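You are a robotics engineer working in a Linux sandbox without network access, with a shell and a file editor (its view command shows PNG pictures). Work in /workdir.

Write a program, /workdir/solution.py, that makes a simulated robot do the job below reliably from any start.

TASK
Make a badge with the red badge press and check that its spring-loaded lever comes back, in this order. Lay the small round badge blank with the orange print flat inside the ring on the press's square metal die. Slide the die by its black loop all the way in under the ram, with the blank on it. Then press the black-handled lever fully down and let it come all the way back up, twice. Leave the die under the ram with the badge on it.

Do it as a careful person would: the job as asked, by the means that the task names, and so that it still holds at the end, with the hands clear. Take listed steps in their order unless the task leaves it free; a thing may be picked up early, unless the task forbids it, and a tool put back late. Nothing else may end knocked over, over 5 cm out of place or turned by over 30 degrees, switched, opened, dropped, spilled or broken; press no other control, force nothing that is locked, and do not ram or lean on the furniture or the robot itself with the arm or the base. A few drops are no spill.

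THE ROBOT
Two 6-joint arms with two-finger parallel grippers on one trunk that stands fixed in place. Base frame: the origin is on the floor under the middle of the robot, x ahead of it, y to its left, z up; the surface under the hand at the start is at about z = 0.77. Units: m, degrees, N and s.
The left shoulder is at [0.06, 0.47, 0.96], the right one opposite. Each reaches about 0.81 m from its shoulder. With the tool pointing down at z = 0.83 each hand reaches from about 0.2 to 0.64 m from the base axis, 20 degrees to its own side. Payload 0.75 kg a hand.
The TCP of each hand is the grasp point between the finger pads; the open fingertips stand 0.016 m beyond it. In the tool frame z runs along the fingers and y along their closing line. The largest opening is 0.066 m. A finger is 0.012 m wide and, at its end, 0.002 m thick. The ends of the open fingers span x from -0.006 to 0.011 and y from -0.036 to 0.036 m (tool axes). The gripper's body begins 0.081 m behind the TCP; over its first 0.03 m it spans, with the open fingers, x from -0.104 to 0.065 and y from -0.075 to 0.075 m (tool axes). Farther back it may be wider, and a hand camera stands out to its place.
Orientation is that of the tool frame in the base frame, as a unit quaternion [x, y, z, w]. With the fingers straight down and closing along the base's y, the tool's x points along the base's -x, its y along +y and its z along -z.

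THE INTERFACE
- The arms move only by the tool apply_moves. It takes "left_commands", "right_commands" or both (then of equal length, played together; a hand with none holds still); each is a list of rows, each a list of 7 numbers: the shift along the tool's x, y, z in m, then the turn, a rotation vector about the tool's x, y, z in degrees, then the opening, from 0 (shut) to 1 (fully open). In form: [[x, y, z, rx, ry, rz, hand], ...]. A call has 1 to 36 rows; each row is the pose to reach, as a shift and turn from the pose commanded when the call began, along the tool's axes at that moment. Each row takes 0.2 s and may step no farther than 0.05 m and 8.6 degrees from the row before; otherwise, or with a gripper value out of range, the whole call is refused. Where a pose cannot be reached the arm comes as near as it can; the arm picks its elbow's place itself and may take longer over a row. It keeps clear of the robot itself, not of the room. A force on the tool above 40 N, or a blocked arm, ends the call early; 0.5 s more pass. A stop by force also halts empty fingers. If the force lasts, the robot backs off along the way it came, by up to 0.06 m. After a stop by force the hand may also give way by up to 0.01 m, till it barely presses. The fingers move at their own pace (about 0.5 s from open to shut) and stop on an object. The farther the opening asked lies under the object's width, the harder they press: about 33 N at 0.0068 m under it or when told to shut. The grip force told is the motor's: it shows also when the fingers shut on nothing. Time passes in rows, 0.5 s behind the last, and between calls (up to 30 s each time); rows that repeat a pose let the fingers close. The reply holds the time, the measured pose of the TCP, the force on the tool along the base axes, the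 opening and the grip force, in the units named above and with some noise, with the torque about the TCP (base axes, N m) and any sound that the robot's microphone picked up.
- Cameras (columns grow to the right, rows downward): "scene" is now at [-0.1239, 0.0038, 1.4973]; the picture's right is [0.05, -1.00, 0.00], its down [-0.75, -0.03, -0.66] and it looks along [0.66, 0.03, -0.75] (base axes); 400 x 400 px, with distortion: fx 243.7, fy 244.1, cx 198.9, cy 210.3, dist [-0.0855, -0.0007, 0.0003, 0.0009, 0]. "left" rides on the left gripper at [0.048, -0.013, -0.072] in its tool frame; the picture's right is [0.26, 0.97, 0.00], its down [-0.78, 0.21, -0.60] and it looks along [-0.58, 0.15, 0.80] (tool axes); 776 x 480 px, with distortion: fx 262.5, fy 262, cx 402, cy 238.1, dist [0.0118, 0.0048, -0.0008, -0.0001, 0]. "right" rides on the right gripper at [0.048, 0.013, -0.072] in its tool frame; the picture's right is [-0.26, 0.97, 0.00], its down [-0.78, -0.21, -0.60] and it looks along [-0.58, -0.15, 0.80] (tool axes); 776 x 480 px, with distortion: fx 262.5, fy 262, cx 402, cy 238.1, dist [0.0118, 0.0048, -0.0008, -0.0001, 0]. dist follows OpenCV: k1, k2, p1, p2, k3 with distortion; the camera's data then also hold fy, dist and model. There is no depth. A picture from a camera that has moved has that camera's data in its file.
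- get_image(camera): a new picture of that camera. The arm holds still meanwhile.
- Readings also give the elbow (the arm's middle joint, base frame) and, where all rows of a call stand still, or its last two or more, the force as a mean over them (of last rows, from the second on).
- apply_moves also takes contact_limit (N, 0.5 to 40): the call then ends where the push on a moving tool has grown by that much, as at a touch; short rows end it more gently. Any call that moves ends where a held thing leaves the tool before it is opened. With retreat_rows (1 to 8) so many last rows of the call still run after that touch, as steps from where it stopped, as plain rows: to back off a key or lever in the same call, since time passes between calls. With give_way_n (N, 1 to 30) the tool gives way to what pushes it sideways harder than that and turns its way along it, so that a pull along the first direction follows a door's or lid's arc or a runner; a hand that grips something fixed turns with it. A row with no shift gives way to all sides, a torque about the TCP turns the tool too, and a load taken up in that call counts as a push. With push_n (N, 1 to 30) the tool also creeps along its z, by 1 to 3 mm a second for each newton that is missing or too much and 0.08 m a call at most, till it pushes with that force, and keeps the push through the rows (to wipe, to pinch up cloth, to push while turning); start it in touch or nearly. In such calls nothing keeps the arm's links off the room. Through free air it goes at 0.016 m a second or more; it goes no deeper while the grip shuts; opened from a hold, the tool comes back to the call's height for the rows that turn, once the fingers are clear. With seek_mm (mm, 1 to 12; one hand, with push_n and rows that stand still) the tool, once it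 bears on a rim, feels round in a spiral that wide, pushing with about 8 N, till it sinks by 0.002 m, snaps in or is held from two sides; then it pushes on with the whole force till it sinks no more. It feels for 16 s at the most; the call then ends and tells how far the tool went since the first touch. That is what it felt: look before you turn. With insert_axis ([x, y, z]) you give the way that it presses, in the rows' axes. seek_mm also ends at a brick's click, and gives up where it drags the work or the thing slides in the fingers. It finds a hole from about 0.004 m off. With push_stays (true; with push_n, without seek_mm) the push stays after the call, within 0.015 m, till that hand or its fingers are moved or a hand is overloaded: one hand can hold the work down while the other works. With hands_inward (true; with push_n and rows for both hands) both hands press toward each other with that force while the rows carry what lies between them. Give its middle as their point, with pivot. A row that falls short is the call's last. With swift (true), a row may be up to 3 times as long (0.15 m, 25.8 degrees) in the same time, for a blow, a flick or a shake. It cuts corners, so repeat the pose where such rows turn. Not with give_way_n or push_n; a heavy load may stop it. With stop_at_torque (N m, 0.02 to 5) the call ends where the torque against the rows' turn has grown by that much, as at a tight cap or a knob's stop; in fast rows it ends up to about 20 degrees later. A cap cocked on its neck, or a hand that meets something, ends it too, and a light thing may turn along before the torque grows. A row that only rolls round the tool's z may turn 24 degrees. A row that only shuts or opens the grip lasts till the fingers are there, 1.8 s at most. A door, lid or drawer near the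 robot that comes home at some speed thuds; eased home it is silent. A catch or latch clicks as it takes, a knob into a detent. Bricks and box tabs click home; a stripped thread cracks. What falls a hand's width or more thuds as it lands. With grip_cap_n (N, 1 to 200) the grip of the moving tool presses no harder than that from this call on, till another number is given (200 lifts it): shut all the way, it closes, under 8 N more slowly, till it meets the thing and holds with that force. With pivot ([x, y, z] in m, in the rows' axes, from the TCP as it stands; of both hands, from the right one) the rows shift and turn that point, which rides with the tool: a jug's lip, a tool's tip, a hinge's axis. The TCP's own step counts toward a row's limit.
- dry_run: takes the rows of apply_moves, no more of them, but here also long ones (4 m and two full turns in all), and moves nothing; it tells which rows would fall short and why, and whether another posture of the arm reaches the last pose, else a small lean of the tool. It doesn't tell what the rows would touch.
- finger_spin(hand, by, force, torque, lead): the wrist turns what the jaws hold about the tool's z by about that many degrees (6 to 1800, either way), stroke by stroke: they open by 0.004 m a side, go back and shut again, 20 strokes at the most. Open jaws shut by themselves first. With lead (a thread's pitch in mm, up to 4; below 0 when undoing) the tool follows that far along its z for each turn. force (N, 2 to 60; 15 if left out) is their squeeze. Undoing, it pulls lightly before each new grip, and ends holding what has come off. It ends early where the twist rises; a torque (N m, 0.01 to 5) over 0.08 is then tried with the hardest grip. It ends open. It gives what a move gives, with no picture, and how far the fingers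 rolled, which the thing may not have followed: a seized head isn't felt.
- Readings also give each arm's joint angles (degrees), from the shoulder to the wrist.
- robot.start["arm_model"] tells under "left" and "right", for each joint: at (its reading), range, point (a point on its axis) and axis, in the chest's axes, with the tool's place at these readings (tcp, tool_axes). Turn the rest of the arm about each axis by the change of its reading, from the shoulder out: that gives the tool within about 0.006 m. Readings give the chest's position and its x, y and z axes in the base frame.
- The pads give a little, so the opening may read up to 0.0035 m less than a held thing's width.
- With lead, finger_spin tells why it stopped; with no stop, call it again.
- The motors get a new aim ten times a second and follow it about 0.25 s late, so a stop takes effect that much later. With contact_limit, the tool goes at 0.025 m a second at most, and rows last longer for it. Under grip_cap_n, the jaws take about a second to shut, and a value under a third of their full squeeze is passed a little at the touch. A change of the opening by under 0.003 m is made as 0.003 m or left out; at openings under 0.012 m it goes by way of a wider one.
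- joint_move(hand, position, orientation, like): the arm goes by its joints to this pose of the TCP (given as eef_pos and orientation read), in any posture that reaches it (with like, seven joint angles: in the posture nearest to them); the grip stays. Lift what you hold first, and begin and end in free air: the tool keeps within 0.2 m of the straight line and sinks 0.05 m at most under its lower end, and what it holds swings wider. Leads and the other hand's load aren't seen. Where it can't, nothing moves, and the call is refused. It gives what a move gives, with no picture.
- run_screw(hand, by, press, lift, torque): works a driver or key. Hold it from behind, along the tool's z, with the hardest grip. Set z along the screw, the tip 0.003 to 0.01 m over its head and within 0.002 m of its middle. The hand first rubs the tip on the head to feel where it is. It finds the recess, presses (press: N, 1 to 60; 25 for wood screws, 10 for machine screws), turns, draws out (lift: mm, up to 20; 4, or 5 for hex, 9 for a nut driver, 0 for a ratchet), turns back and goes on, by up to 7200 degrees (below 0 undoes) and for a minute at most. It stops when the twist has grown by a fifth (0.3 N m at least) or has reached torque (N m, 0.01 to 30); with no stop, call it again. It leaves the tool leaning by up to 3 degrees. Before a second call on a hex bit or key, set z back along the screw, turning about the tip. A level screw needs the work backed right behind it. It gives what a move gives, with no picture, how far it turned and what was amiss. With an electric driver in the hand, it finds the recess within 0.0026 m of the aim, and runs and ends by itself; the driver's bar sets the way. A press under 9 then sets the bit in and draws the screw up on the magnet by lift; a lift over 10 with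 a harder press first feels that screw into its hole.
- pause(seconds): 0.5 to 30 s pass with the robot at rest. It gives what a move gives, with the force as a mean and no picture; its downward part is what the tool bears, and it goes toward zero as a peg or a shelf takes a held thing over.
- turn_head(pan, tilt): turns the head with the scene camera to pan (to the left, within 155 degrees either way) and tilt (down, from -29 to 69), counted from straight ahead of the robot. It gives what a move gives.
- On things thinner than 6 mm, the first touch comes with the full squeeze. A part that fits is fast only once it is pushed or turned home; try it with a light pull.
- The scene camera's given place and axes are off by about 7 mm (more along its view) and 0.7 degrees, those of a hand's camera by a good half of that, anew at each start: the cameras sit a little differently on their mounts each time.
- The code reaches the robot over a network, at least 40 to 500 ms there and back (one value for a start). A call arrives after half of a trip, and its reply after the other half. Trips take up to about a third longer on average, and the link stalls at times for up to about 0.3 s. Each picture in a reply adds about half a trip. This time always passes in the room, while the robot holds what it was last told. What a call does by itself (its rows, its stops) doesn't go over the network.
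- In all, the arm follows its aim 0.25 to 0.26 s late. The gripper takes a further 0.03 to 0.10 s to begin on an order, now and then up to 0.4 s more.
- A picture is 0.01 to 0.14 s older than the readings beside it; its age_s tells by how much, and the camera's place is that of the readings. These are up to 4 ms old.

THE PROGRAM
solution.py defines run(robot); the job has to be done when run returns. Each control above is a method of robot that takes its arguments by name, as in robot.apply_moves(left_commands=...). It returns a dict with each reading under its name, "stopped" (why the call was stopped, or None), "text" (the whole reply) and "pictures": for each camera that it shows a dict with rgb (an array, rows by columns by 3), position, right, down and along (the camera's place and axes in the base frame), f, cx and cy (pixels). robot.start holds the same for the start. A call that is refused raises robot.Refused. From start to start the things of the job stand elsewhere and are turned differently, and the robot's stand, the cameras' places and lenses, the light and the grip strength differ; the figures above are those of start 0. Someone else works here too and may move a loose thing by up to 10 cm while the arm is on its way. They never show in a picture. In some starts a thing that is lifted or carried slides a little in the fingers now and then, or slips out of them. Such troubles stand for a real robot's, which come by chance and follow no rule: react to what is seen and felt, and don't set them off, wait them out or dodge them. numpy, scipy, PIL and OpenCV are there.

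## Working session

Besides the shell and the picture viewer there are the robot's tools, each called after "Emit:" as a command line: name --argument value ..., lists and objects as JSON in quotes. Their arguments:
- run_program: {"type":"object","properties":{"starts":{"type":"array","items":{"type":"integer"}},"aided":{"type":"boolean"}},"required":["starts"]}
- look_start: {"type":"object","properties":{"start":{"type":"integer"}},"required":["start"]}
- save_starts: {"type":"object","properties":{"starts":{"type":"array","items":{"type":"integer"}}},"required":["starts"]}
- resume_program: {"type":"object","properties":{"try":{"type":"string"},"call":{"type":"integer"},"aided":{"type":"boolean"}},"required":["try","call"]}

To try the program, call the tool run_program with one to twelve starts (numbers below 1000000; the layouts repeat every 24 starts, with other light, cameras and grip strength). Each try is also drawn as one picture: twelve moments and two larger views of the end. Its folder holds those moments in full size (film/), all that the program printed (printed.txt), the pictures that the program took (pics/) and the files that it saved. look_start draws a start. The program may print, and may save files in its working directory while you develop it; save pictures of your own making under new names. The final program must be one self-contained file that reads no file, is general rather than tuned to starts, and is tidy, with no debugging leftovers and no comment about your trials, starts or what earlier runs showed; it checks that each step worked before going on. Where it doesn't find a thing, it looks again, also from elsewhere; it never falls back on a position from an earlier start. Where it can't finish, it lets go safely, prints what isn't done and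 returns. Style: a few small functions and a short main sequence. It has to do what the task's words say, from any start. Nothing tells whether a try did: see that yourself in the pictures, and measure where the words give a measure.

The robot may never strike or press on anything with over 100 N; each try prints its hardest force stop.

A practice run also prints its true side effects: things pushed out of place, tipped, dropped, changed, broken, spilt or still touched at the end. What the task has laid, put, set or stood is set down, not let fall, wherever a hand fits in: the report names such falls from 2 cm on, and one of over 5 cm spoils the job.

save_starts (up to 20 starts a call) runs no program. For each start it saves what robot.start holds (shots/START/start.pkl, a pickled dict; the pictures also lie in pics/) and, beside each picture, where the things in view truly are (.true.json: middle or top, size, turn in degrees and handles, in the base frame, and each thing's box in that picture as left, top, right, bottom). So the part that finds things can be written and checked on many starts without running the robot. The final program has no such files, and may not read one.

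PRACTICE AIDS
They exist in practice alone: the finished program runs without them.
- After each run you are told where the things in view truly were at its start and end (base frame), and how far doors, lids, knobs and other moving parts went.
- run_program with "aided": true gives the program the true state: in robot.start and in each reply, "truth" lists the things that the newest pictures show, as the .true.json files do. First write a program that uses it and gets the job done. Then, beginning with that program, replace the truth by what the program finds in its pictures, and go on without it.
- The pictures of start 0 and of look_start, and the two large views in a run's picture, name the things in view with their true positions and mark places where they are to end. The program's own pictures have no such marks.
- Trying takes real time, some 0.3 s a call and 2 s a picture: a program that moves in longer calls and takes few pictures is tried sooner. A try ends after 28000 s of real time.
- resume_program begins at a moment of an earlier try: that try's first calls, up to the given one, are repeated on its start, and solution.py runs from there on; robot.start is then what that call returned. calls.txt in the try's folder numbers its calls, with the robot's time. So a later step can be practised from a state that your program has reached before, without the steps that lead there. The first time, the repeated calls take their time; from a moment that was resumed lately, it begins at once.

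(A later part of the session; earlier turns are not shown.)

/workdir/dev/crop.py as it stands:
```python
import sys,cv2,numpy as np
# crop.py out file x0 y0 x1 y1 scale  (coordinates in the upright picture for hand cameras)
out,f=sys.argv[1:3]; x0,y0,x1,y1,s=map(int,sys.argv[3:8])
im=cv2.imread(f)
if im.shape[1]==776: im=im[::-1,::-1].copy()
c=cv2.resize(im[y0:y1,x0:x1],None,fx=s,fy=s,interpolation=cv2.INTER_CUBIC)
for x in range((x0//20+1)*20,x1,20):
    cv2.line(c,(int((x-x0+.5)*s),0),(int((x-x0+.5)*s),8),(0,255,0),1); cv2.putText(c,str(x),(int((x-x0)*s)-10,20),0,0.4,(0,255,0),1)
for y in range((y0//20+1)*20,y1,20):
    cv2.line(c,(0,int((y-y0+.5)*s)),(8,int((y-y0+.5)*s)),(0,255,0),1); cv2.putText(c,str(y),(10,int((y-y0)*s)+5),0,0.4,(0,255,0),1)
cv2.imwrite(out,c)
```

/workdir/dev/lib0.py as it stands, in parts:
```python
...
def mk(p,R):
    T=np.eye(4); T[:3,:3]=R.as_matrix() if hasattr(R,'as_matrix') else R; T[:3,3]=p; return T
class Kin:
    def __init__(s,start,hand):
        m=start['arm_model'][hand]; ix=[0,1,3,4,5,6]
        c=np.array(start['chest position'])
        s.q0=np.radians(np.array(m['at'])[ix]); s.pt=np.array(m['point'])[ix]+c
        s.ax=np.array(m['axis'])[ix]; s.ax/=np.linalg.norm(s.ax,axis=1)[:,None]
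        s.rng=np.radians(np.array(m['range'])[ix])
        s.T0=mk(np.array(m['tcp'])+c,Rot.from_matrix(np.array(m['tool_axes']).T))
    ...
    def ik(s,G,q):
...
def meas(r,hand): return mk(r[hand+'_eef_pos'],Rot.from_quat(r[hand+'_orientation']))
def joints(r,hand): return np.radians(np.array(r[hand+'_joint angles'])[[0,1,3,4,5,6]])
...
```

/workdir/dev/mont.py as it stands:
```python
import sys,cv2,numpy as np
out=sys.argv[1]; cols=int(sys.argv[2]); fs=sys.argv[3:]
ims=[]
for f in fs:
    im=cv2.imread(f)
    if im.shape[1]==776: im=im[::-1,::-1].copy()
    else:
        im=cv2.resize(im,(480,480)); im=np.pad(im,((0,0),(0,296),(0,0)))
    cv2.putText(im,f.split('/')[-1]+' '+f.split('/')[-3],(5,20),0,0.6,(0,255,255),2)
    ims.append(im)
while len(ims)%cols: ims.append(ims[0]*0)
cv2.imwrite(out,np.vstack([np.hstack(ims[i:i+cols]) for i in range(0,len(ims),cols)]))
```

```bash
cd /workdir; ls runs/004_start0/pics/*.png; python3 - <<'E'
import glob,os
fs=sorted(glob.glob('runs/004_start0/pics/*.png'))[3:11]
os.system('python3 dev/mont.py m.png 2 '+' '.join(fs))
E
cat > dev/an1.py <<'E'
import sys; sys.path.insert(0,'dev')
from lib0 import *
S=pickle.load(open('shots/0/start.pkl','rb')); K=Kin(S,'left')
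L=pickle.load(open('runs/004_start0/log.pkl','rb'))
for e in L:
    if e[0]=='pic' or e[1]!='left': continue
    r=e[3]; qm=K.ik(meas(r,'left'),joints(r,'left')); qc=K.ik(e[2],qm)
    print(e[0],np.degrees(qc).round(2),np.degrees(qm-qc).round(2),((meas(r,'left')-e[2])[:3,3]*1000).round(1),r['left_ft_force'])
E
python3 dev/an1.py
```

```text
runs/004_start0/pics/000_left.png
runs/004_start0/pics/000_right.png
runs/004_start0/pics/000_scene.png
runs/004_start0/pics/003_right.png
runs/004_start0/pics/006_right.png
runs/004_start0/pics/008_right.png
runs/004_start0/pics/012_left.png
runs/004_start0/pics/015_left.png
runs/004_start0/pics/019_left.png
runs/004_start0/pics/021_left.png
runs/004_start0/pics/027_left.png
runs/004_start0/pics/032_left.png
runs/004_start0/pics/038_left.png
runs/004_start0/pics/044_left.png
runs/004_start0/pics/049_left.png
runs/004_start0/pics/055_left.png
runs/004_start0/pics/061_left.png
runs/004_start0/pics/066_left.png
jm [57.26 29.46 59.08  0.03 91.49 57.21] [-0.19  0.4   0.15 -0.02  0.54 -0.08] [ 0.3  2.7 -4.2] [-5.2, 7.8, -0.3]
jm [ 57.28  29.47  59.06  -0.03  91.51 -32.77] [-0.11  0.58  0.38 -0.03 -0.01  0.54] [ 0.4  1.3 -7. ] [-2.7, 5.9, -0.7]
jm [ 57.26  29.43  59.14   0.02  91.4  147.22] [-0.1   0.73  0.27  0.05 -0.2  -0.43] [ 0.7  0.2 -7.8] [4.4, -7.9, 5.2]
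jm [  49.86   15.7    95.8    -3.9    38.62 -172.79] [ 0.15  2.3   0.18  0.02 -0.    0.56] [ -2.2   0.4 -21.9] [9.6, -12.7, -1.7]
jm [  49.9    35.29   78.21   -3.13   41.58 -173.27] [ 0.06  0.2   0.97  0.21 -0.19 -0.25] [-4.   3.  -7.8] [-12.9, 13.2, 0.2]
jm [  49.86   13.86   92.44   -3.52   43.79 -173.3 ] [-0.02  2.27 -0.03  0.38 -0.22 -0.38] [  0.2  -1.4 -20. ] [9.6, -11.9, -0.9]
jm [49.52 19.14 81.68 -1.8  59.3   5.12] [ 0.2   0.46  0.42 -0.19  0.18 -0.16] [-2.4  0.9 -7. ] [-10.5, 12.0, -4.6]
jm [ 52.77  35.59  78.36 -10.24  48.01  28.37] [-0.29  0.18  0.91  0.61  0.28 -0.4 ] [-2.8  6.  -7.6] [-9.6, 13.3, 2.3]
mv [53.02 35.39 78.61 -9.99 48.26 28.62] [-0.14  0.53  0.49  0.11 -0.15 -0.12] [-1.2  3.2 -7.9] [-0.3, 1.7, 4.1]
mv [53.27 35.19 78.86 -9.74 48.51 28.87] [-0.16  0.74  0.24  0.14  0.32 -0.08] [-1.2  3.9 -8.9] [-9.1, 13.6, -1.0]
mv [53.52 34.99 79.11 -9.49 48.76 29.12] [-0.11  1.03 -0.15 -0.1   0.25 -0.05] [ 0.   2.4 -9.3] [1.2, -1.0, 0.8]
mv [53.77 34.79 79.36 -9.24 49.01 29.37] [-0.24  1.17 -0.15  0.07 -0.06 -0.13] [  1.    2.2 -10.4] [5.6, -5.3, 1.0]
mv [54.02 34.59 79.61 -8.99 49.26 29.62] [-0.26  1.34  0.04 -0.07 -0.36 -0.41] [  1.1   2.7 -12.7] [6.0, -7.5, -0.9]
mv [54.27 34.39 79.86 -8.74 49.51 29.87] [-0.38  1.47  0.04  0.16 -0.23 -0.31] [  1.2   3.7 -14.1] [4.9, -6.0, -1.5]
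mv [54.52 34.19 80.11 -8.49 49.76 30.12] [-0.2   1.77  0.04 -0.07  0.04 -0.13] [ -0.5   4.3 -17.1] [6.3, -7.4, -3.0]
mv [54.77 33.99 80.36 -8.24 50.01 30.37] [-0.2   1.85  0.13 -0.11 -0.14 -0.24] [ -0.4   4.3 -18.1] [3.5, -4.6, -3.7]
mv [54.52 34.19 80.11 -8.49 49.76 30.12] [ 0.04  1.68  0.28  0.26  0.25 -0.07] [ -4.1   4.  -17.8] [0.5, -0.6, -2.2]
mv [54.27 34.39 79.86 -8.74 49.51 29.87] [ 0.32  1.52  0.47 -0.02  0.28  0.52] [ -6.    3.4 -17.4] [1.9, -3.0, -1.1]
mv [54.02 34.59 79.61 -8.99 49.26 29.62] [-0.01  1.28  0.71  0.39  0.23 -0.37] [ -4.9   5.3 -16.6] [-2.7, 1.8, -2.1]
mv [53.77 34.79 79.36 -9.24 49.01 29.37] [-0.01  1.02  0.91  0.61  0.14 -0.25] [ -5.6   5.2 -15.3] [-7.6, 7.0, -0.4]
mv [53.52 34.99 79.11 -9.49 48.76 29.12] [0.11 0.84 0.58 0.26 0.5  0.02] [ -5.1   4.2 -12. ] [-8.2, 9.6, -0.6]
mv [53.27 35.19 78.86 -9.74 48.51 28.87] [0.15 0.7  0.49 0.29 0.59 0.29] [ -5.1   3.6 -10.2] [-7.7, 10.9, 2.4]
mv [53.02 35.39 78.61 -9.99 48.26 28.62] [0.16 0.63 0.23 0.22 0.72 0.07] [-4.4  2.7 -8.2] [-10.1, 13.5, 1.8]
mv [ 52.77  35.59  78.36 -10.24  48.01  28.37] [0.22 0.43 0.41 0.06 0.1  0.28] [-3.8  1.2 -6.7] [-1.2, 0.7, 2.6]
mv [ 52.52  35.79  78.11 -10.49  47.76  28.12] [0.17 0.35 0.5  0.33 0.25 0.22] [-4.4  1.9 -6.8] [-10.8, 13.0, 0.3]
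mv [ 52.27  35.99  77.86 -10.74  47.51  27.87] [ 0.09  0.48  0.32  0.49  0.57 -0.33] [-4.3  2.5 -7.4] [-5.3, 6.3, 1.6]
mv [ 52.02  36.19  77.61 -10.99  47.26  27.62] [0.31 0.3  0.62 0.03 0.14 0.21] [-5.   1.5 -6.8] [-6.5, 7.1, 3.2]
mv [ 51.77  36.39  77.36 -11.24  47.01  27.37] [0.2  0.28 0.85 0.25 0.26 0.25] [-5.6  3.1 -8.2] [-10.6, 11.9, 1.8]
mv [ 51.52  36.59  77.11 -11.49  46.76  27.12] [0.18 0.38 0.68 0.18 0.29 0.06] [-4.9  2.8 -8.2] [-8.5, 9.6, 3.4]
mv [ 51.27  36.79  76.86 -11.74  46.51  26.87] [ 0.21  0.37  0.72 -0.11  0.31  0.27] [-4.7  3.2 -8.3] [-8.6, 10.0, 3.4]
mv [ 51.02  36.99  76.61 -11.99  46.26  26.62] [ 0.29  0.48  0.53 -0.09  0.55  0.44] [-5.2  2.7 -8.5] [-8.9, 9.2, 3.6]
mv [ 50.77  37.19  76.36 -12.24  46.01  26.37] [0.26 0.5  0.38 0.27 0.65 0.1 ] [-5.4  2.  -8.1] [-11.6, 12.8, 1.8]
mv [ 51.02  36.99  76.61 -11.99  46.26  26.62] [ 0.04  0.72  0.1  -0.15  0.34  0.2 ] [-1.7  2.4 -8.1] [-3.9, 5.4, 2.2]
mv [ 51.27  36.79  76.86 -11.74  46.51  26.87] [-0.04  0.92  0.   -0.17  0.09  0.03] [-0.5  2.1 -9.2] [4.9, -5.8, 4.5]
mv [ 51.52  36.59  77.11 -11.49  46.76  27.12] [-0.16  1.09  0.08  0.09 -0.22 -0.22] [ -0.1   2.2 -11.1] [4.4, -6.1, 1.2]
mv [ 51.77  36.39  77.36 -11.24  47.01  27.37] [-0.19  1.34  0.31 -0.05 -0.37 -0.24] [ -0.5   3.5 -14.7] [8.4, -8.3, 0.5]
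mv [ 52.02  36.19  77.61 -10.99  47.26  27.62] [-0.23  1.5   0.18 -0.18 -0.18 -0.49] [  0.    4.2 -15.6] [4.2, -3.7, -1.6]
mv [ 52.27  35.99  77.86 -10.74  47.51  27.87] [-0.21  1.73  0.28 -0.29 -0.36  0.08] [ -0.2   4.6 -18.1] [9.3, -9.7, -1.6]
mv [ 52.52  35.79  78.11 -10.49  47.76  28.12] [-0.27  1.85  0.31  0.   -0.58 -0.24] [ -0.2   4.2 -19.3] [9.5, -10.4, -3.8]
mv [ 52.77  35.59  78.36 -10.24  48.01  28.37] [-0.22  2.03  0.49  0.1  -0.6  -0.35] [ -1.6   4.8 -22.1] [6.3, -5.9, -4.8]
```

View /workdir/m.png

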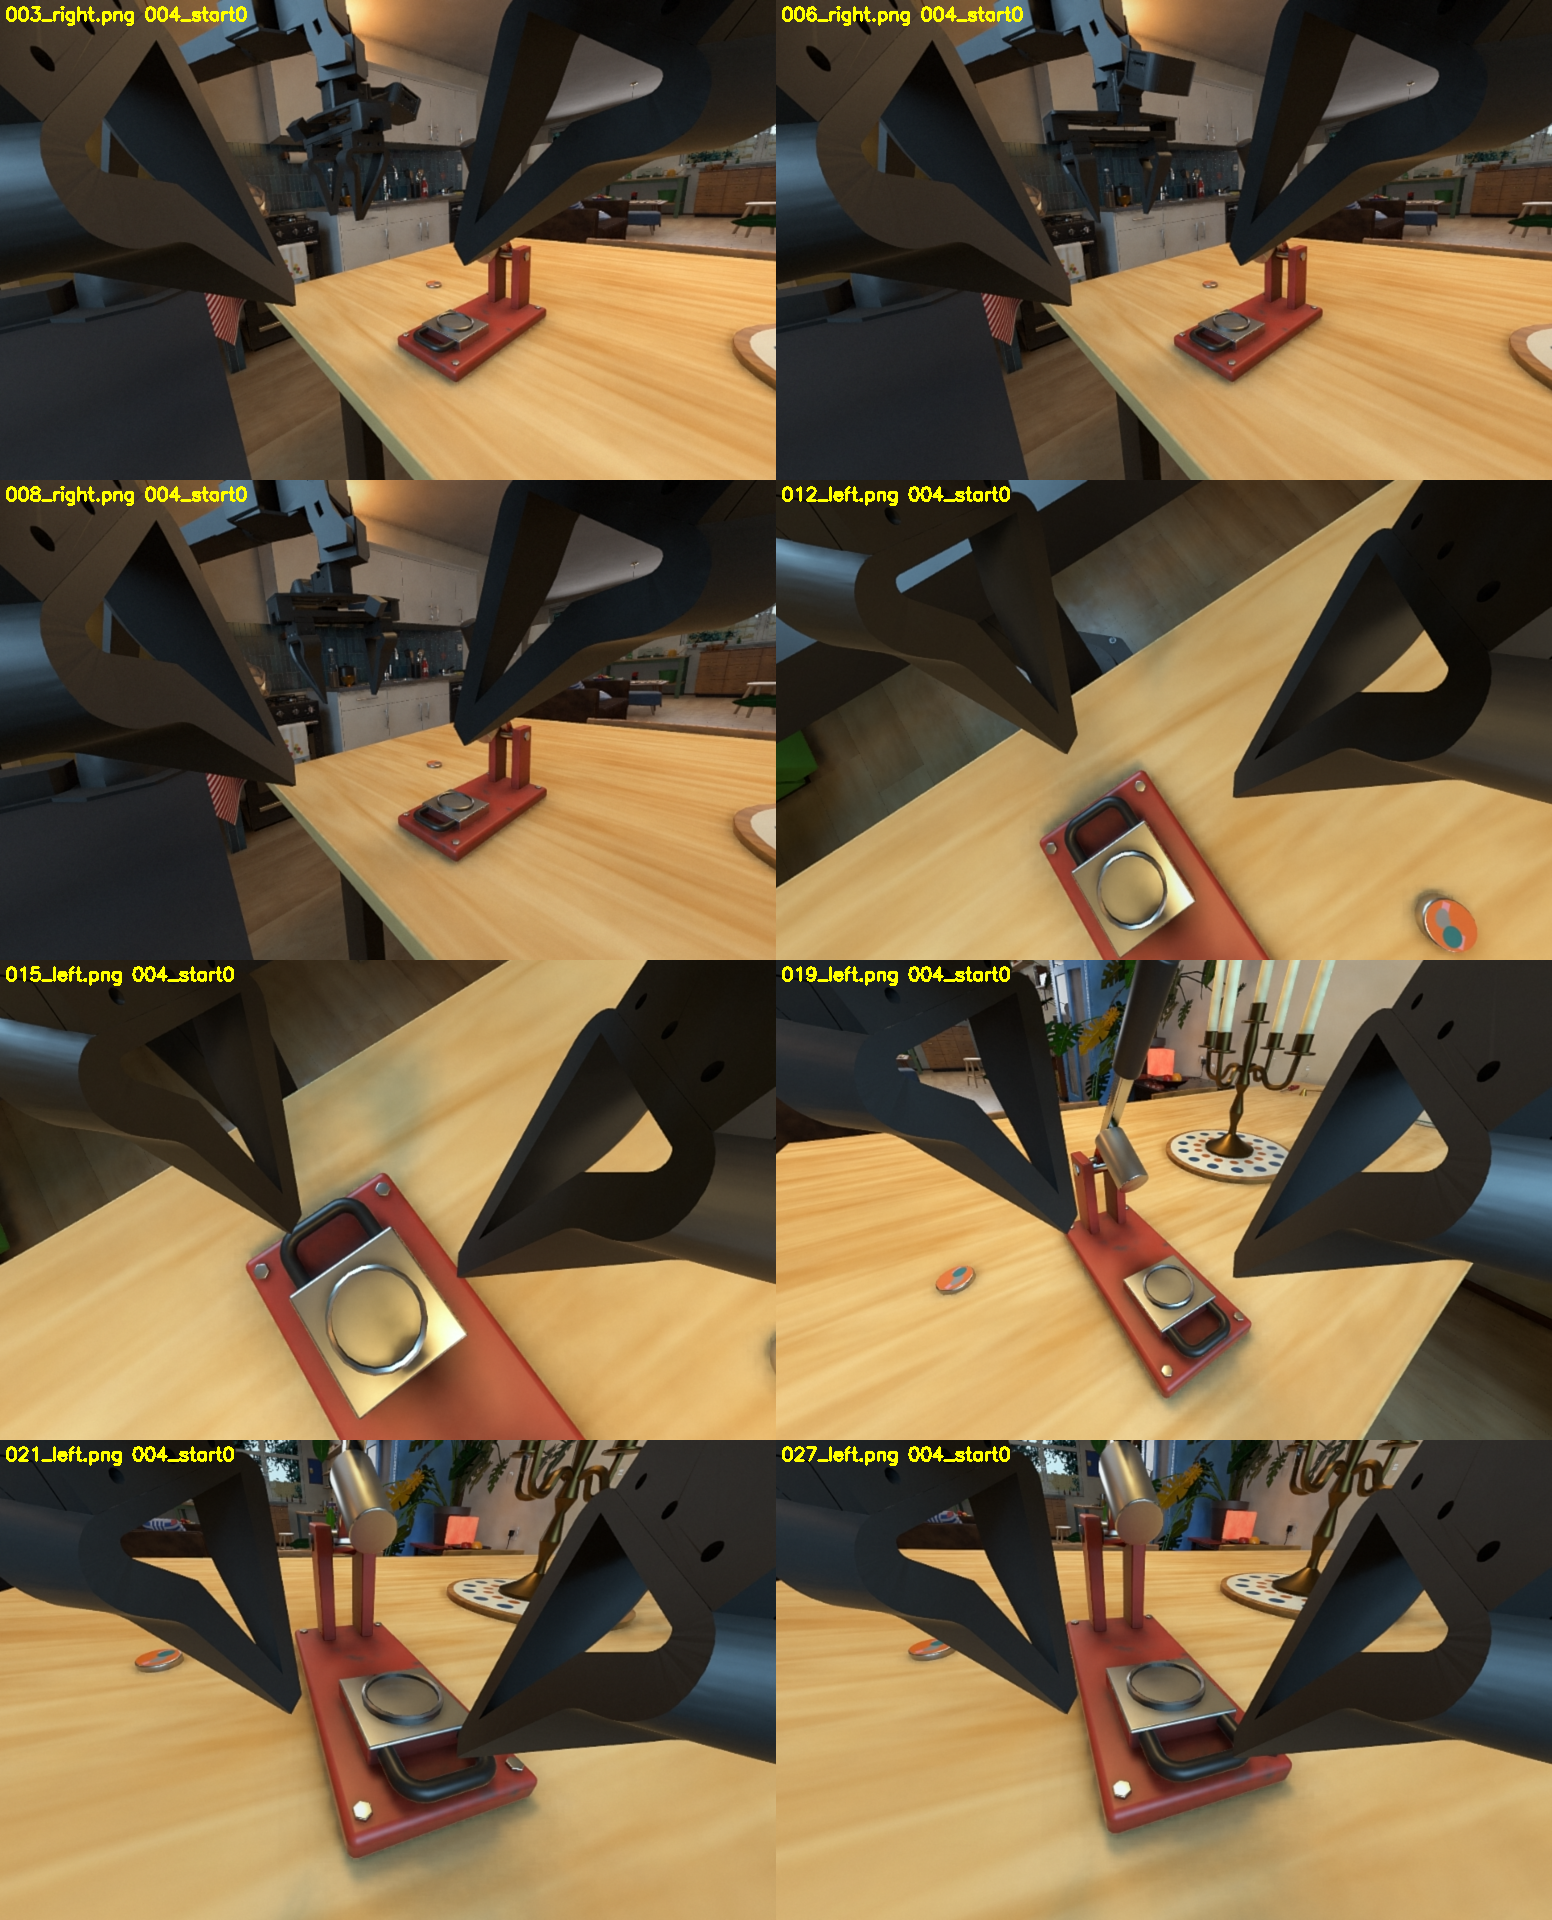

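```bash
cd /workdir; python3 dev/crop.py c1.png runs/004_start0/pics/021_left.png 120 0 560 430 3; python3 dev/crop.py c2.png runs/004_start0/pics/019_left.png 140 0 500 450 3;  python3 dev/crop.py c3.png runs/004_start0/pics/015_left.png 230 190 500 480 4; python3 dev/crop.py c4.png runs/003_start0/pics/007_left.png 190 0 560 380 3
```

```text
(no output)
```

View /workdir/c1.png

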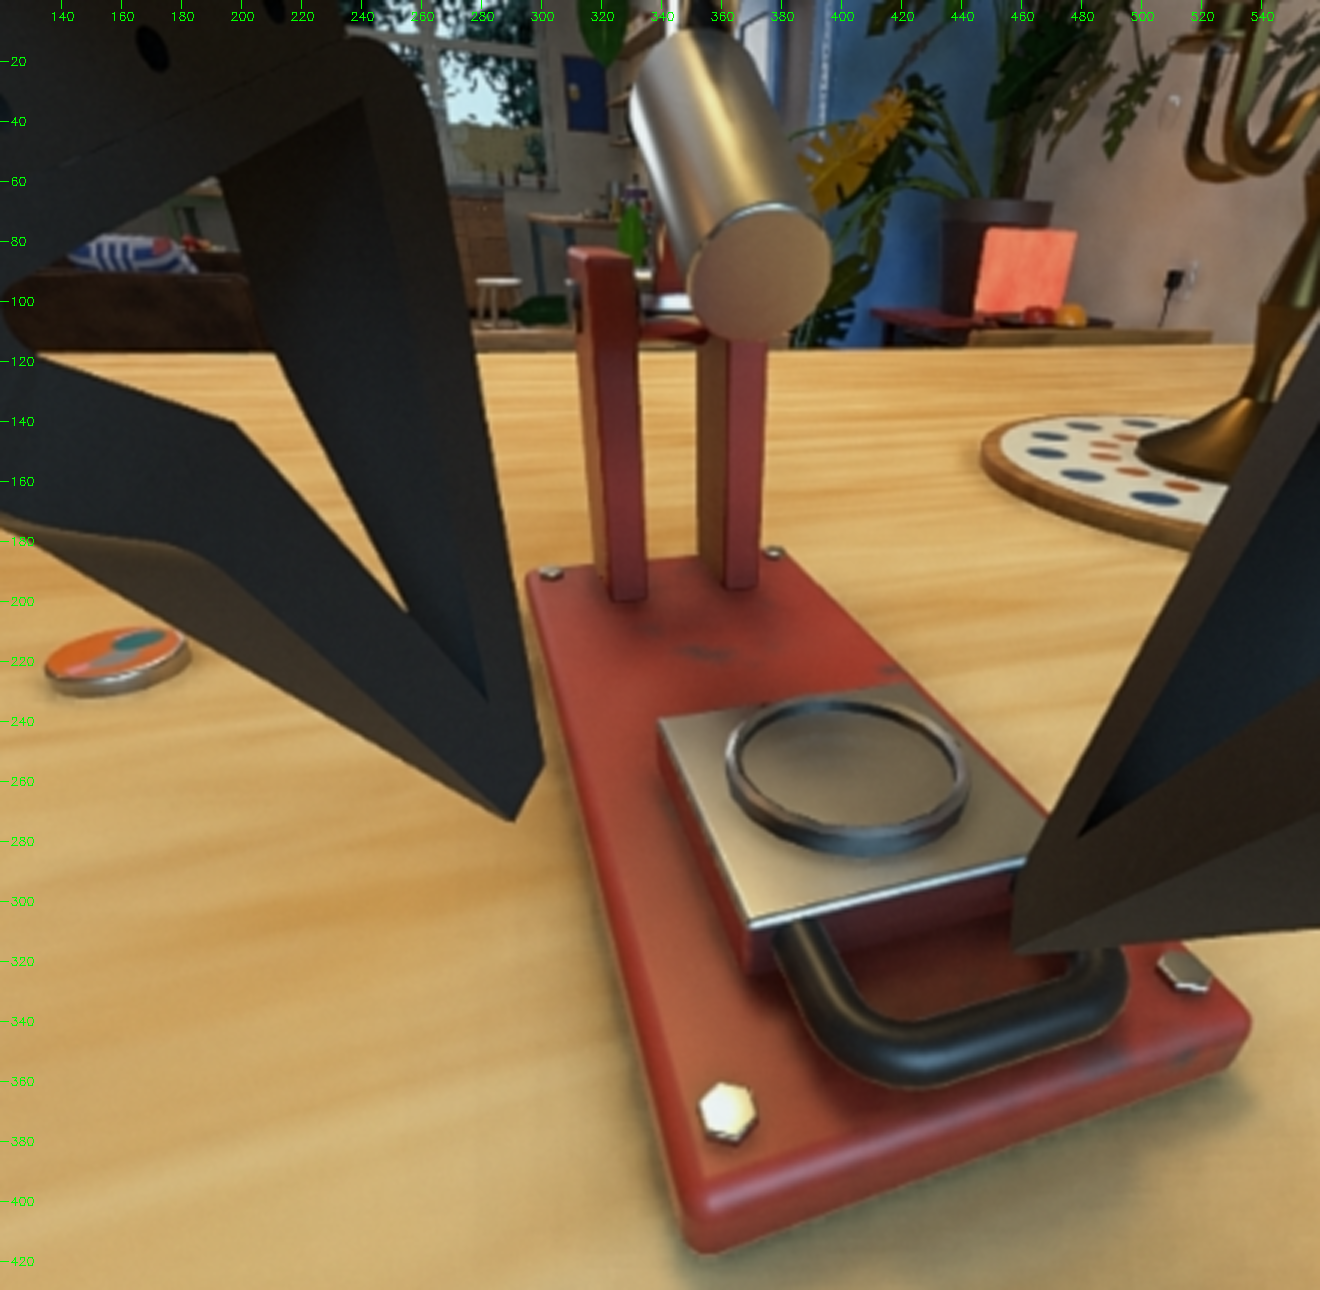

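View /workdir/c2.png

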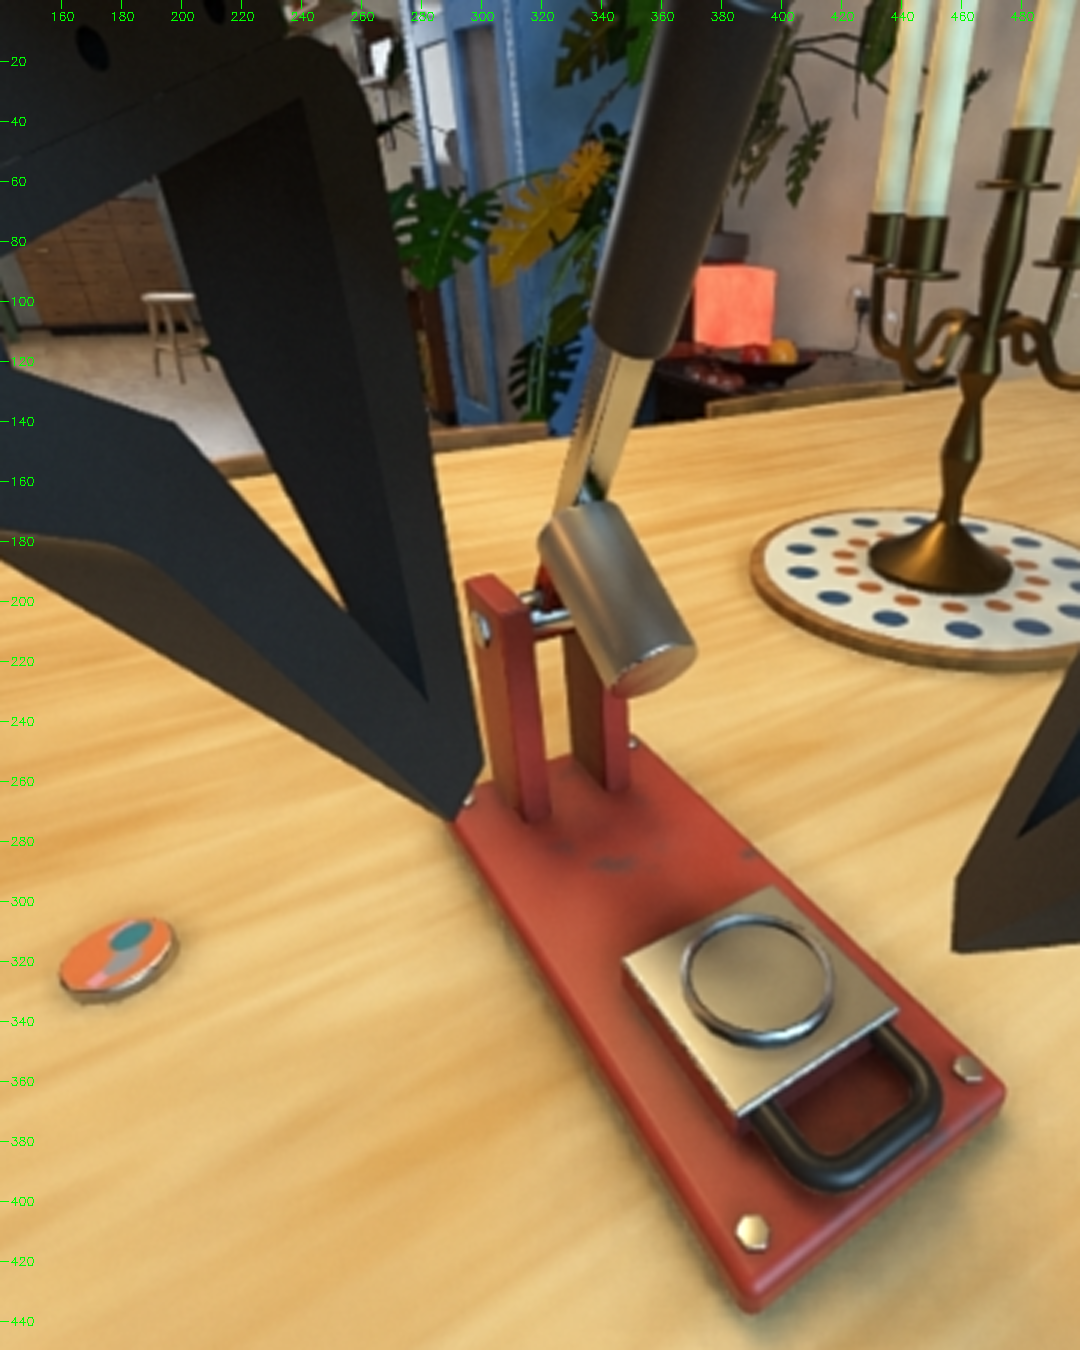

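View /workdir/c3.png

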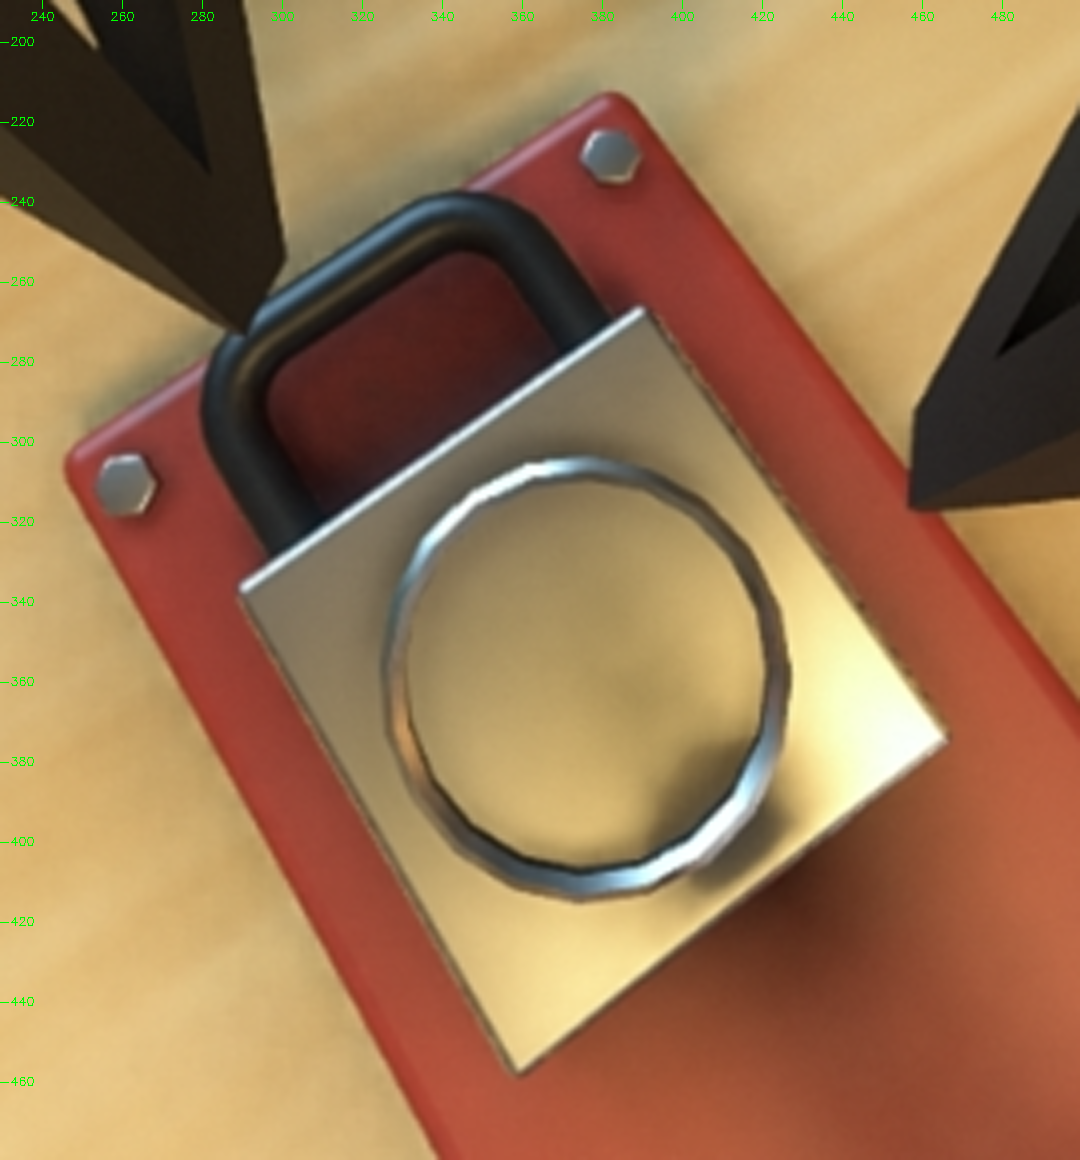

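View /workdir/c4.png

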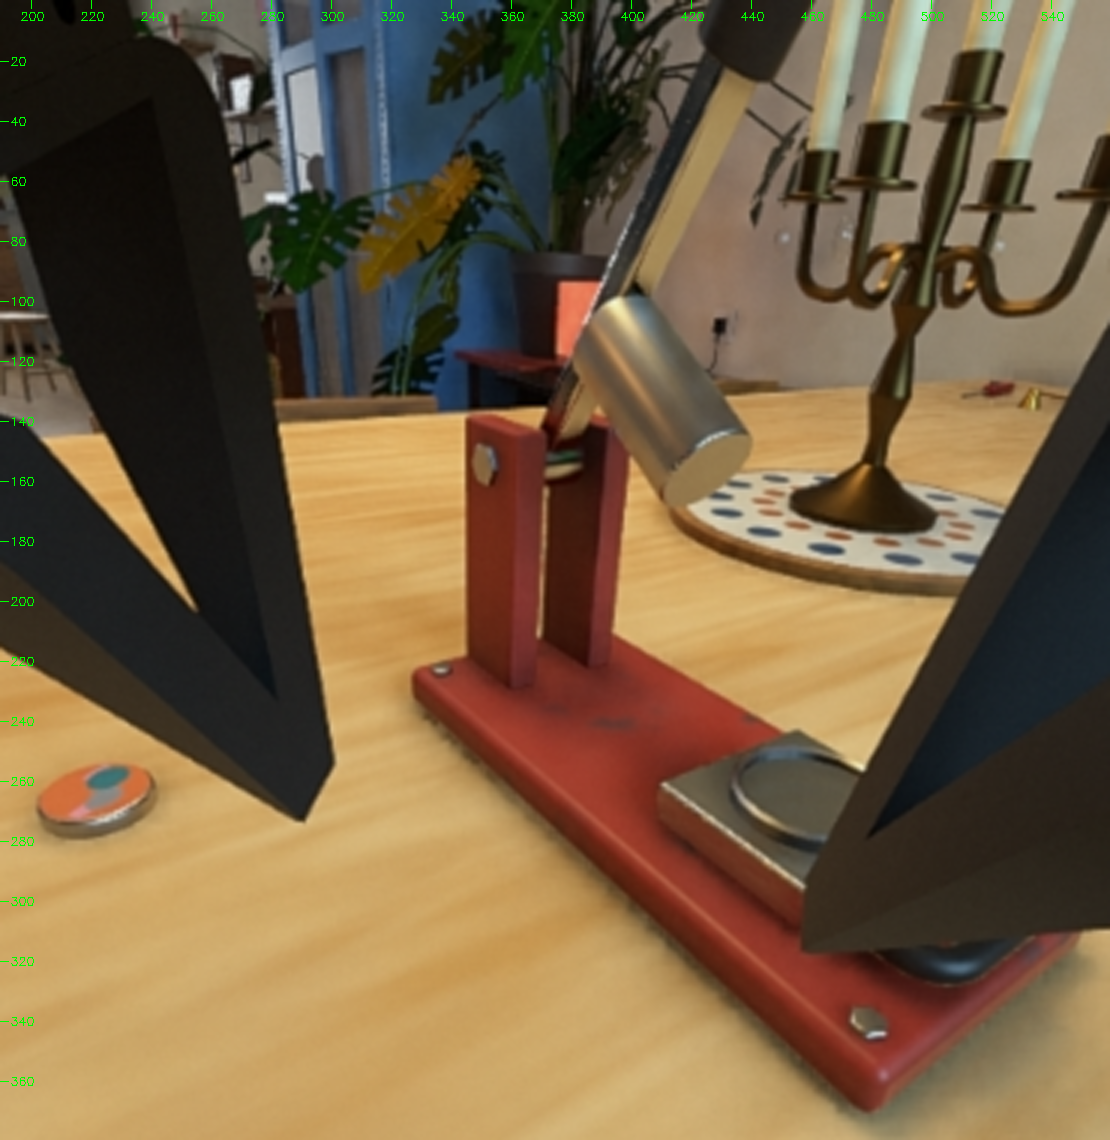

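```bash
cd /workdir; cat > dev/ba.py <<'E'
import sys; sys.path.insert(0,'dev')
from lib0 import *
import json
from scipy.optimize import least_squares
def load(f):
    j=json.load(open(f.replace('.png','.json'))); j['rgb']=cv2.imread(f)[:,:,::-1].copy()
    j['T']=mk(j['position'],Rot.from_matrix(np.array([j['right'],j['down'],j['along']]).T))
    j['K']=np.array([[j['f'],0,j['cx']],[0,j['fy'],j['cy']],[0,0,1]]); return j
def proj(j,T,P):
    Ti=np.linalg.inv(T); Pc=np.atleast_2d(P)@Ti[:3,:3].T+Ti[:3,3]
    return cv2.projectPoints(Pc,np.zeros(3),np.zeros(3),j['K'],np.array(j['dist'],float))[0][:,0]
A={
'runs/003_start0/pics/004_left.png':((270,190,5),dict(dFL=(417,344),dFR=(796,408),dNR=(779,748),dNL=(284,648),bNL=(148,843),bNR=(846,1003),bFL=(505,71),bFR=(844,118),pLi=(601,151),pLo=(553,148),pRi=(724,170),pRo=(773,173))),
'runs/004_start0/pics/021_left.png':((120,0,3),dict(dFL=(658,719),dFR=(905,683),dNL=(748,921),bNL=(728,1110),bNR=(1184,971),bFL=(551,571),bFR=(773,551),pLo=(611,601),pLi=(646,599),pRi=(726,590),pRo=(758,588),blank=(116,655),ram=(760,272))),
'runs/004_start0/pics/019_left.png':((140,0,3),dict(dFL=(622,960),dFR=(775,884),dNL=(738,1114),dNR=(899,1011),bNL=(752,1231),bNR=(968,1068),bFR=(633,742),pLo=(528,824),pLi=(551,817),pRi=(609,795),pRo=(629,788),blank=(117,955),ram=(654,671),piv=(482,629))),
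'runs/004_start0/pics/015_left.png':((230,190,4),dict(dNL=(644,308),dNR=(238,589),dFR=(518,1078),dFL=(949,739),bNL=(610,155),bNR=(125,484))),
'runs/003_start0/pics/007_left.png':((190,0,3),dict(dFL=(659,786),dFR=(796,729),bNL=(868,1021),bFL=(442,667),pLo=(512,688),pLi=(534,683),pRi=(589,668),pRo=(608,663),blank=(96,795),piv=(484,465),ram=(709,468))),
'runs/003_start0/pics/009_left.png':((230,0,4),dict(dFL=(693,1133),dFR=(707,1015),bNL=(1117,1301),bFL=(121,1099),ram=(631,682))),
}
names=['dh','dw','bx0','bx1','by','bz','px','pi','po','pz','pivy','rx','rz']
x0=np.array([.032,.032,.407,.645,.042,.793,.61,.014,.026,.79,.029,.535,.89])
def pts(x):
    d=dict(zip(names,x)); globals().update(d)
    return dict(dFL=(.47+dh,dw,.806),dFR=(.47+dh,-dw,.806),dNL=(.47-dh,dw,.806),dNR=(.47-dh,-dw,.806),
      bNL=(bx0,by,bz),bNR=(bx0,-by,bz),bFL=(bx1,by,bz),bFR=(bx1,-by,bz),pLo=(px,po,pz),pLi=(px,pi,pz),pRi=(px,-pi,pz),pRo=(px,-po,pz),
      blank=(.634,.186,.777),piv=(.625,pivy,.88),ram=(rx,0,rz))
J={f:load(f) for f in A}
def Ts(x):
    return {f:J[f]['T']@mk(x[len(names)+6*i:][:3],Rot.from_rotvec(x[len(names)+6*i:][3:6])) for i,f in enumerate(A)}
def res(x):
    P=pts(x[:len(names)]); T=Ts(x); out=[]
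    for f,((ox,oy,s),o) in A.items():
        uv=np.array([[775-((u+.5)/s-.5+ox),479-((v+.5)/s-.5+oy)] for u,v in o.values()])
        out.append((proj(J[f],T[f],np.array([P[k] for k in o]))-uv).ravel())
    return np.concatenate(out)
if __name__=='__main__':
    s=least_squares(res,np.r_[x0,np.zeros(6*len(A))],x_scale=.01)
    print(dict(zip(names,s.x.round(4)))); print('rms',np.sqrt(np.mean(s.fun**2)),np.abs(s.fun).max())
    T=Ts(s.x)
    for f in A:
        print(f,(T[f][:3,3]-J[f]['T'][:3,3])*1000,Rot.from_matrix(T[f][:3,:3]@J[f]['T'][:3,:3].T).as_rotvec(degrees=True))
    pickle.dump(T,open('dev/baT.pkl','wb'))
E
python3 dev/ba.py
```

```text
{'dh': np.float64(0.0337), 'dw': np.float64(0.0334), 'bx0': np.float64(0.4127), 'bx1': np.float64(0.6338), 'by': np.float64(0.0442), 'bz': np.float64(0.7932), 'px': np.float64(0.6048), 'pi': np.float64(0.015), 'po': np.float64(0.0268), 'pz': np.float64(0.7907), 'pivy': np.float64(0.0285), 'rx': np.float64(0.5353), 'rz': np.float64(0.897)}
rms 0.36374535965530697 1.0584202910980594
runs/003_start0/pics/004_left.png [-6.2915 -4.3873  1.7317] [ 1.8917 -3.5714 -2.272 ]
runs/004_start0/pics/021_left.png [-4.2551 -3.0911  3.4105] [ 1.6697 -2.7087 -3.4564]
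runs/004_start0/pics/019_left.png [-2.4603 -2.8697  2.0456] [ 1.8755 -2.9907 -2.4372]
runs/004_start0/pics/015_left.png [ -8.8682 -13.5207   6.5479] [ 3.1939 -3.3002 -2.8912]
runs/003_start0/pics/007_left.png [-0.6705 -3.7434  6.3927] [ 2.3659 -1.7877 -3.7159]
runs/003_start0/pics/009_left.png [-1.6103 -3.2678  0.5008] [ 2.5359 -1.2915 -3.4485]
```

```bash
cd /workdir; cat > dev/v1.py <<'E'
import json,pickle,numpy as np,cv2
A=[];B=[];C=[]
for s in range(24):
    d=pickle.load(open(f'shots/{s}/start.pkl','rb'))
    for cam,L,h,k in(('scene',A,12,8),('left',B,24,4)):
        t=[x for x in json.load(open(f'shots/{s}/pics/000_{cam}.true.json'))['things'] if x['name']=='badge blank'][0]
        im=np.pad(d['pictures'][cam]['rgb'][:,:,::-1],((h,h),(h,h),(0,0)))
        if 'box' in t:
            b=t['box']; u,v=(b[0]+b[2])//2,(b[1]+b[3])//2
            c=cv2.resize(im[v:v+2*h,u:u+2*h],None,fx=k,fy=k,interpolation=cv2.INTER_NEAREST)
        else: c=np.zeros((192,192,3),np.uint8)
        cv2.putText(c,str(s),(3,18),0,.6,(0,0,0),2); L.append(c)
    C.append(cv2.resize(d['pictures']['left']['rgb'][::-1,::-1,::-1],None,fx=.5,fy=.5,interpolation=cv2.INTER_AREA))
    p=d['pictures']['left']; print(s,p['f'],p['fy'],p['cx'],p['cy'],p['dist'],'| scene',d['pictures']['scene']['f'],d['pictures']['scene']['dist'])
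cv2.imwrite('m.png',np.vstack([np.hstack(L[i:i+8]) for L in(A,B) for i in(0,8,16)]))
cv2.imwrite('m1.png',np.vstack([np.hstack(C[i:i+4]) for i in range(0,24,4)]))
E
python3 dev/v1.py
```

```text
0 262.5 262.0 402.0 238.1 [ 0.0118  0.0048 -0.0008 -0.0001  0.    ] | scene 243.7 [-0.0855 -0.0007  0.0003  0.0009  0.    ]
1 262.5 262.0 402.0 238.1 [ 0.0118  0.0048 -0.0008 -0.0001  0.    ] | scene 244.7 [-0.0855 -0.0007  0.0003  0.0009  0.    ]
2 262.5 262.0 402.0 238.1 [ 0.0118  0.0048 -0.0008 -0.0001  0.    ] | scene 236.9 [-0.0855 -0.0007  0.0003  0.0009  0.    ]
3 262.5 262.0 402.0 238.1 [ 0.0118  0.0048 -0.0008 -0.0001  0.    ] | scene 227.5 [-0.0855 -0.0007  0.0003  0.0009  0.    ]
4 262.5 262.0 402.0 238.1 [ 0.0118  0.0048 -0.0008 -0.0001  0.    ] | scene 237.6 [-0.0855 -0.0007  0.0003  0.0009  0.    ]
5 262.5 262.0 402.0 238.1 [ 0.0118  0.0048 -0.0008 -0.0001  0.    ] | scene 239.8 [-0.0855 -0.0007  0.0003  0.0009  0.    ]
6 262.5 262.0 402.0 238.1 [ 0.0118  0.0048 -0.0008 -0.0001  0.    ] | scene 227.4 [-0.0855 -0.0007  0.0003  0.0009  0.    ]
7 262.5 262.0 402.0 238.1 [ 0.0118  0.0048 -0.0008 -0.0001  0.    ] | scene 228.6 [-0.0855 -0.0007  0.0003  0.0009  0.    ]
8 262.5 262.0 402.0 238.1 [ 0.0118  0.0048 -0.0008 -0.0001  0.    ] | scene 244.7 [-0.0855 -0.0007  0.0003  0.0009  0.    ]
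9 262.5 262.0 402.0 238.1 [ 0.0118  0.0048 -0.0008 -0.0001  0.    ] | scene 233.4 [-0.0855 -0.0007  0.0003  0.0009  0.    ]
10 262.5 262.0 402.0 238.1 [ 0.0118  0.0048 -0.0008 -0.0001  0.    ] | scene 228.7 [-0.0855 -0.0007  0.0003  0.0009  0.    ]
11 262.5 262.0 402.0 238.1 [ 0.0118  0.0048 -0.0008 -0.0001  0.    ] | scene 228.6 [-0.0855 -0.0007  0.0003  0.0009  0.    ]
12 262.5 262.0 402.0 238.1 [ 0.0118  0.0048 -0.0008 -0.0001  0.    ] | scene 234.5 [-0.0855 -0.0007  0.0003  0.0009  0.    ]
13 262.5 262.0 402.0 238.1 [ 0.0118  0.0048 -0.0008 -0.0001  0.    ] | scene 230.8 [-0.0855 -0.0007  0.0003  0.0009  0.    ]
14 262.5 262.0 402.0 238.1 [ 0.0118  0.0048 -0.0008 -0.0001  0.    ] | scene 227.4 [-0.0855 -0.0007  0.0003  0.0009  0.    ]
15 262.5 262.0 402.0 238.1 [ 0.0118  0.0048 -0.0008 -0.0001  0.    ] | scene 243.1 [-0.0855 -0.0007  0.0003  0.0009  0.    ]
16 262.5 262.0 402.0 238.1 [ 0.0118  0.0048 -0.0008 -0.0001  0.    ] | scene 231.2 [-0.0855 -0.0007  0.0003  0.0009  0.    ]
17 262.5 262.0 402.0 238.1 [ 0.0118  0.0048 -0.0008 -0.0001  0.    ] | scene 227.5 [-0.0855 -0.0007  0.0003  0.0009  0.    ]
18 262.5 262.0 402.0 238.1 [ 0.0118  0.0048 -0.0008 -0.0001  0.    ] | scene 244.9 [-0.0855 -0.0007  0.0003  0.0009  0.    ]
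19 262.5 262.0 402.0 238.1 [ 0.0118  0.0048 -0.0008 -0.0001  0.    ] | scene 226.8 [-0.0855 -0.0007  0.0003  0.0009  0.    ]
20 262.5 262.0 402.0 238.1 [ 0.0118  0.0048 -0.0008 -0.0001  0.    ] | scene 238.4 [-0.0855 -0.0007  0.0003  0.0009  0.    ]
21 262.5 262.0 402.0 238.1 [ 0.0118  0.0048 -0.0008 -0.0001  0.    ] | scene 253.6 [-0.0855 -0.0007  0.0003  0.0009  0.    ]
22 262.5 262.0 402.0 238.1 [ 0.0118  0.0048 -0.0008 -0.0001  0.    ] | scene 227.9 [-0.0855 -0.0007  0.0003  0.0009  0.    ]
23 262.5 262.0 402.0 238.1 [ 0.0118  0.0048 -0.0008 -0.0001  0.    ] | scene 237.7 [-0.0855 -0.0007  0.0003  0.0009  0.    ]
```

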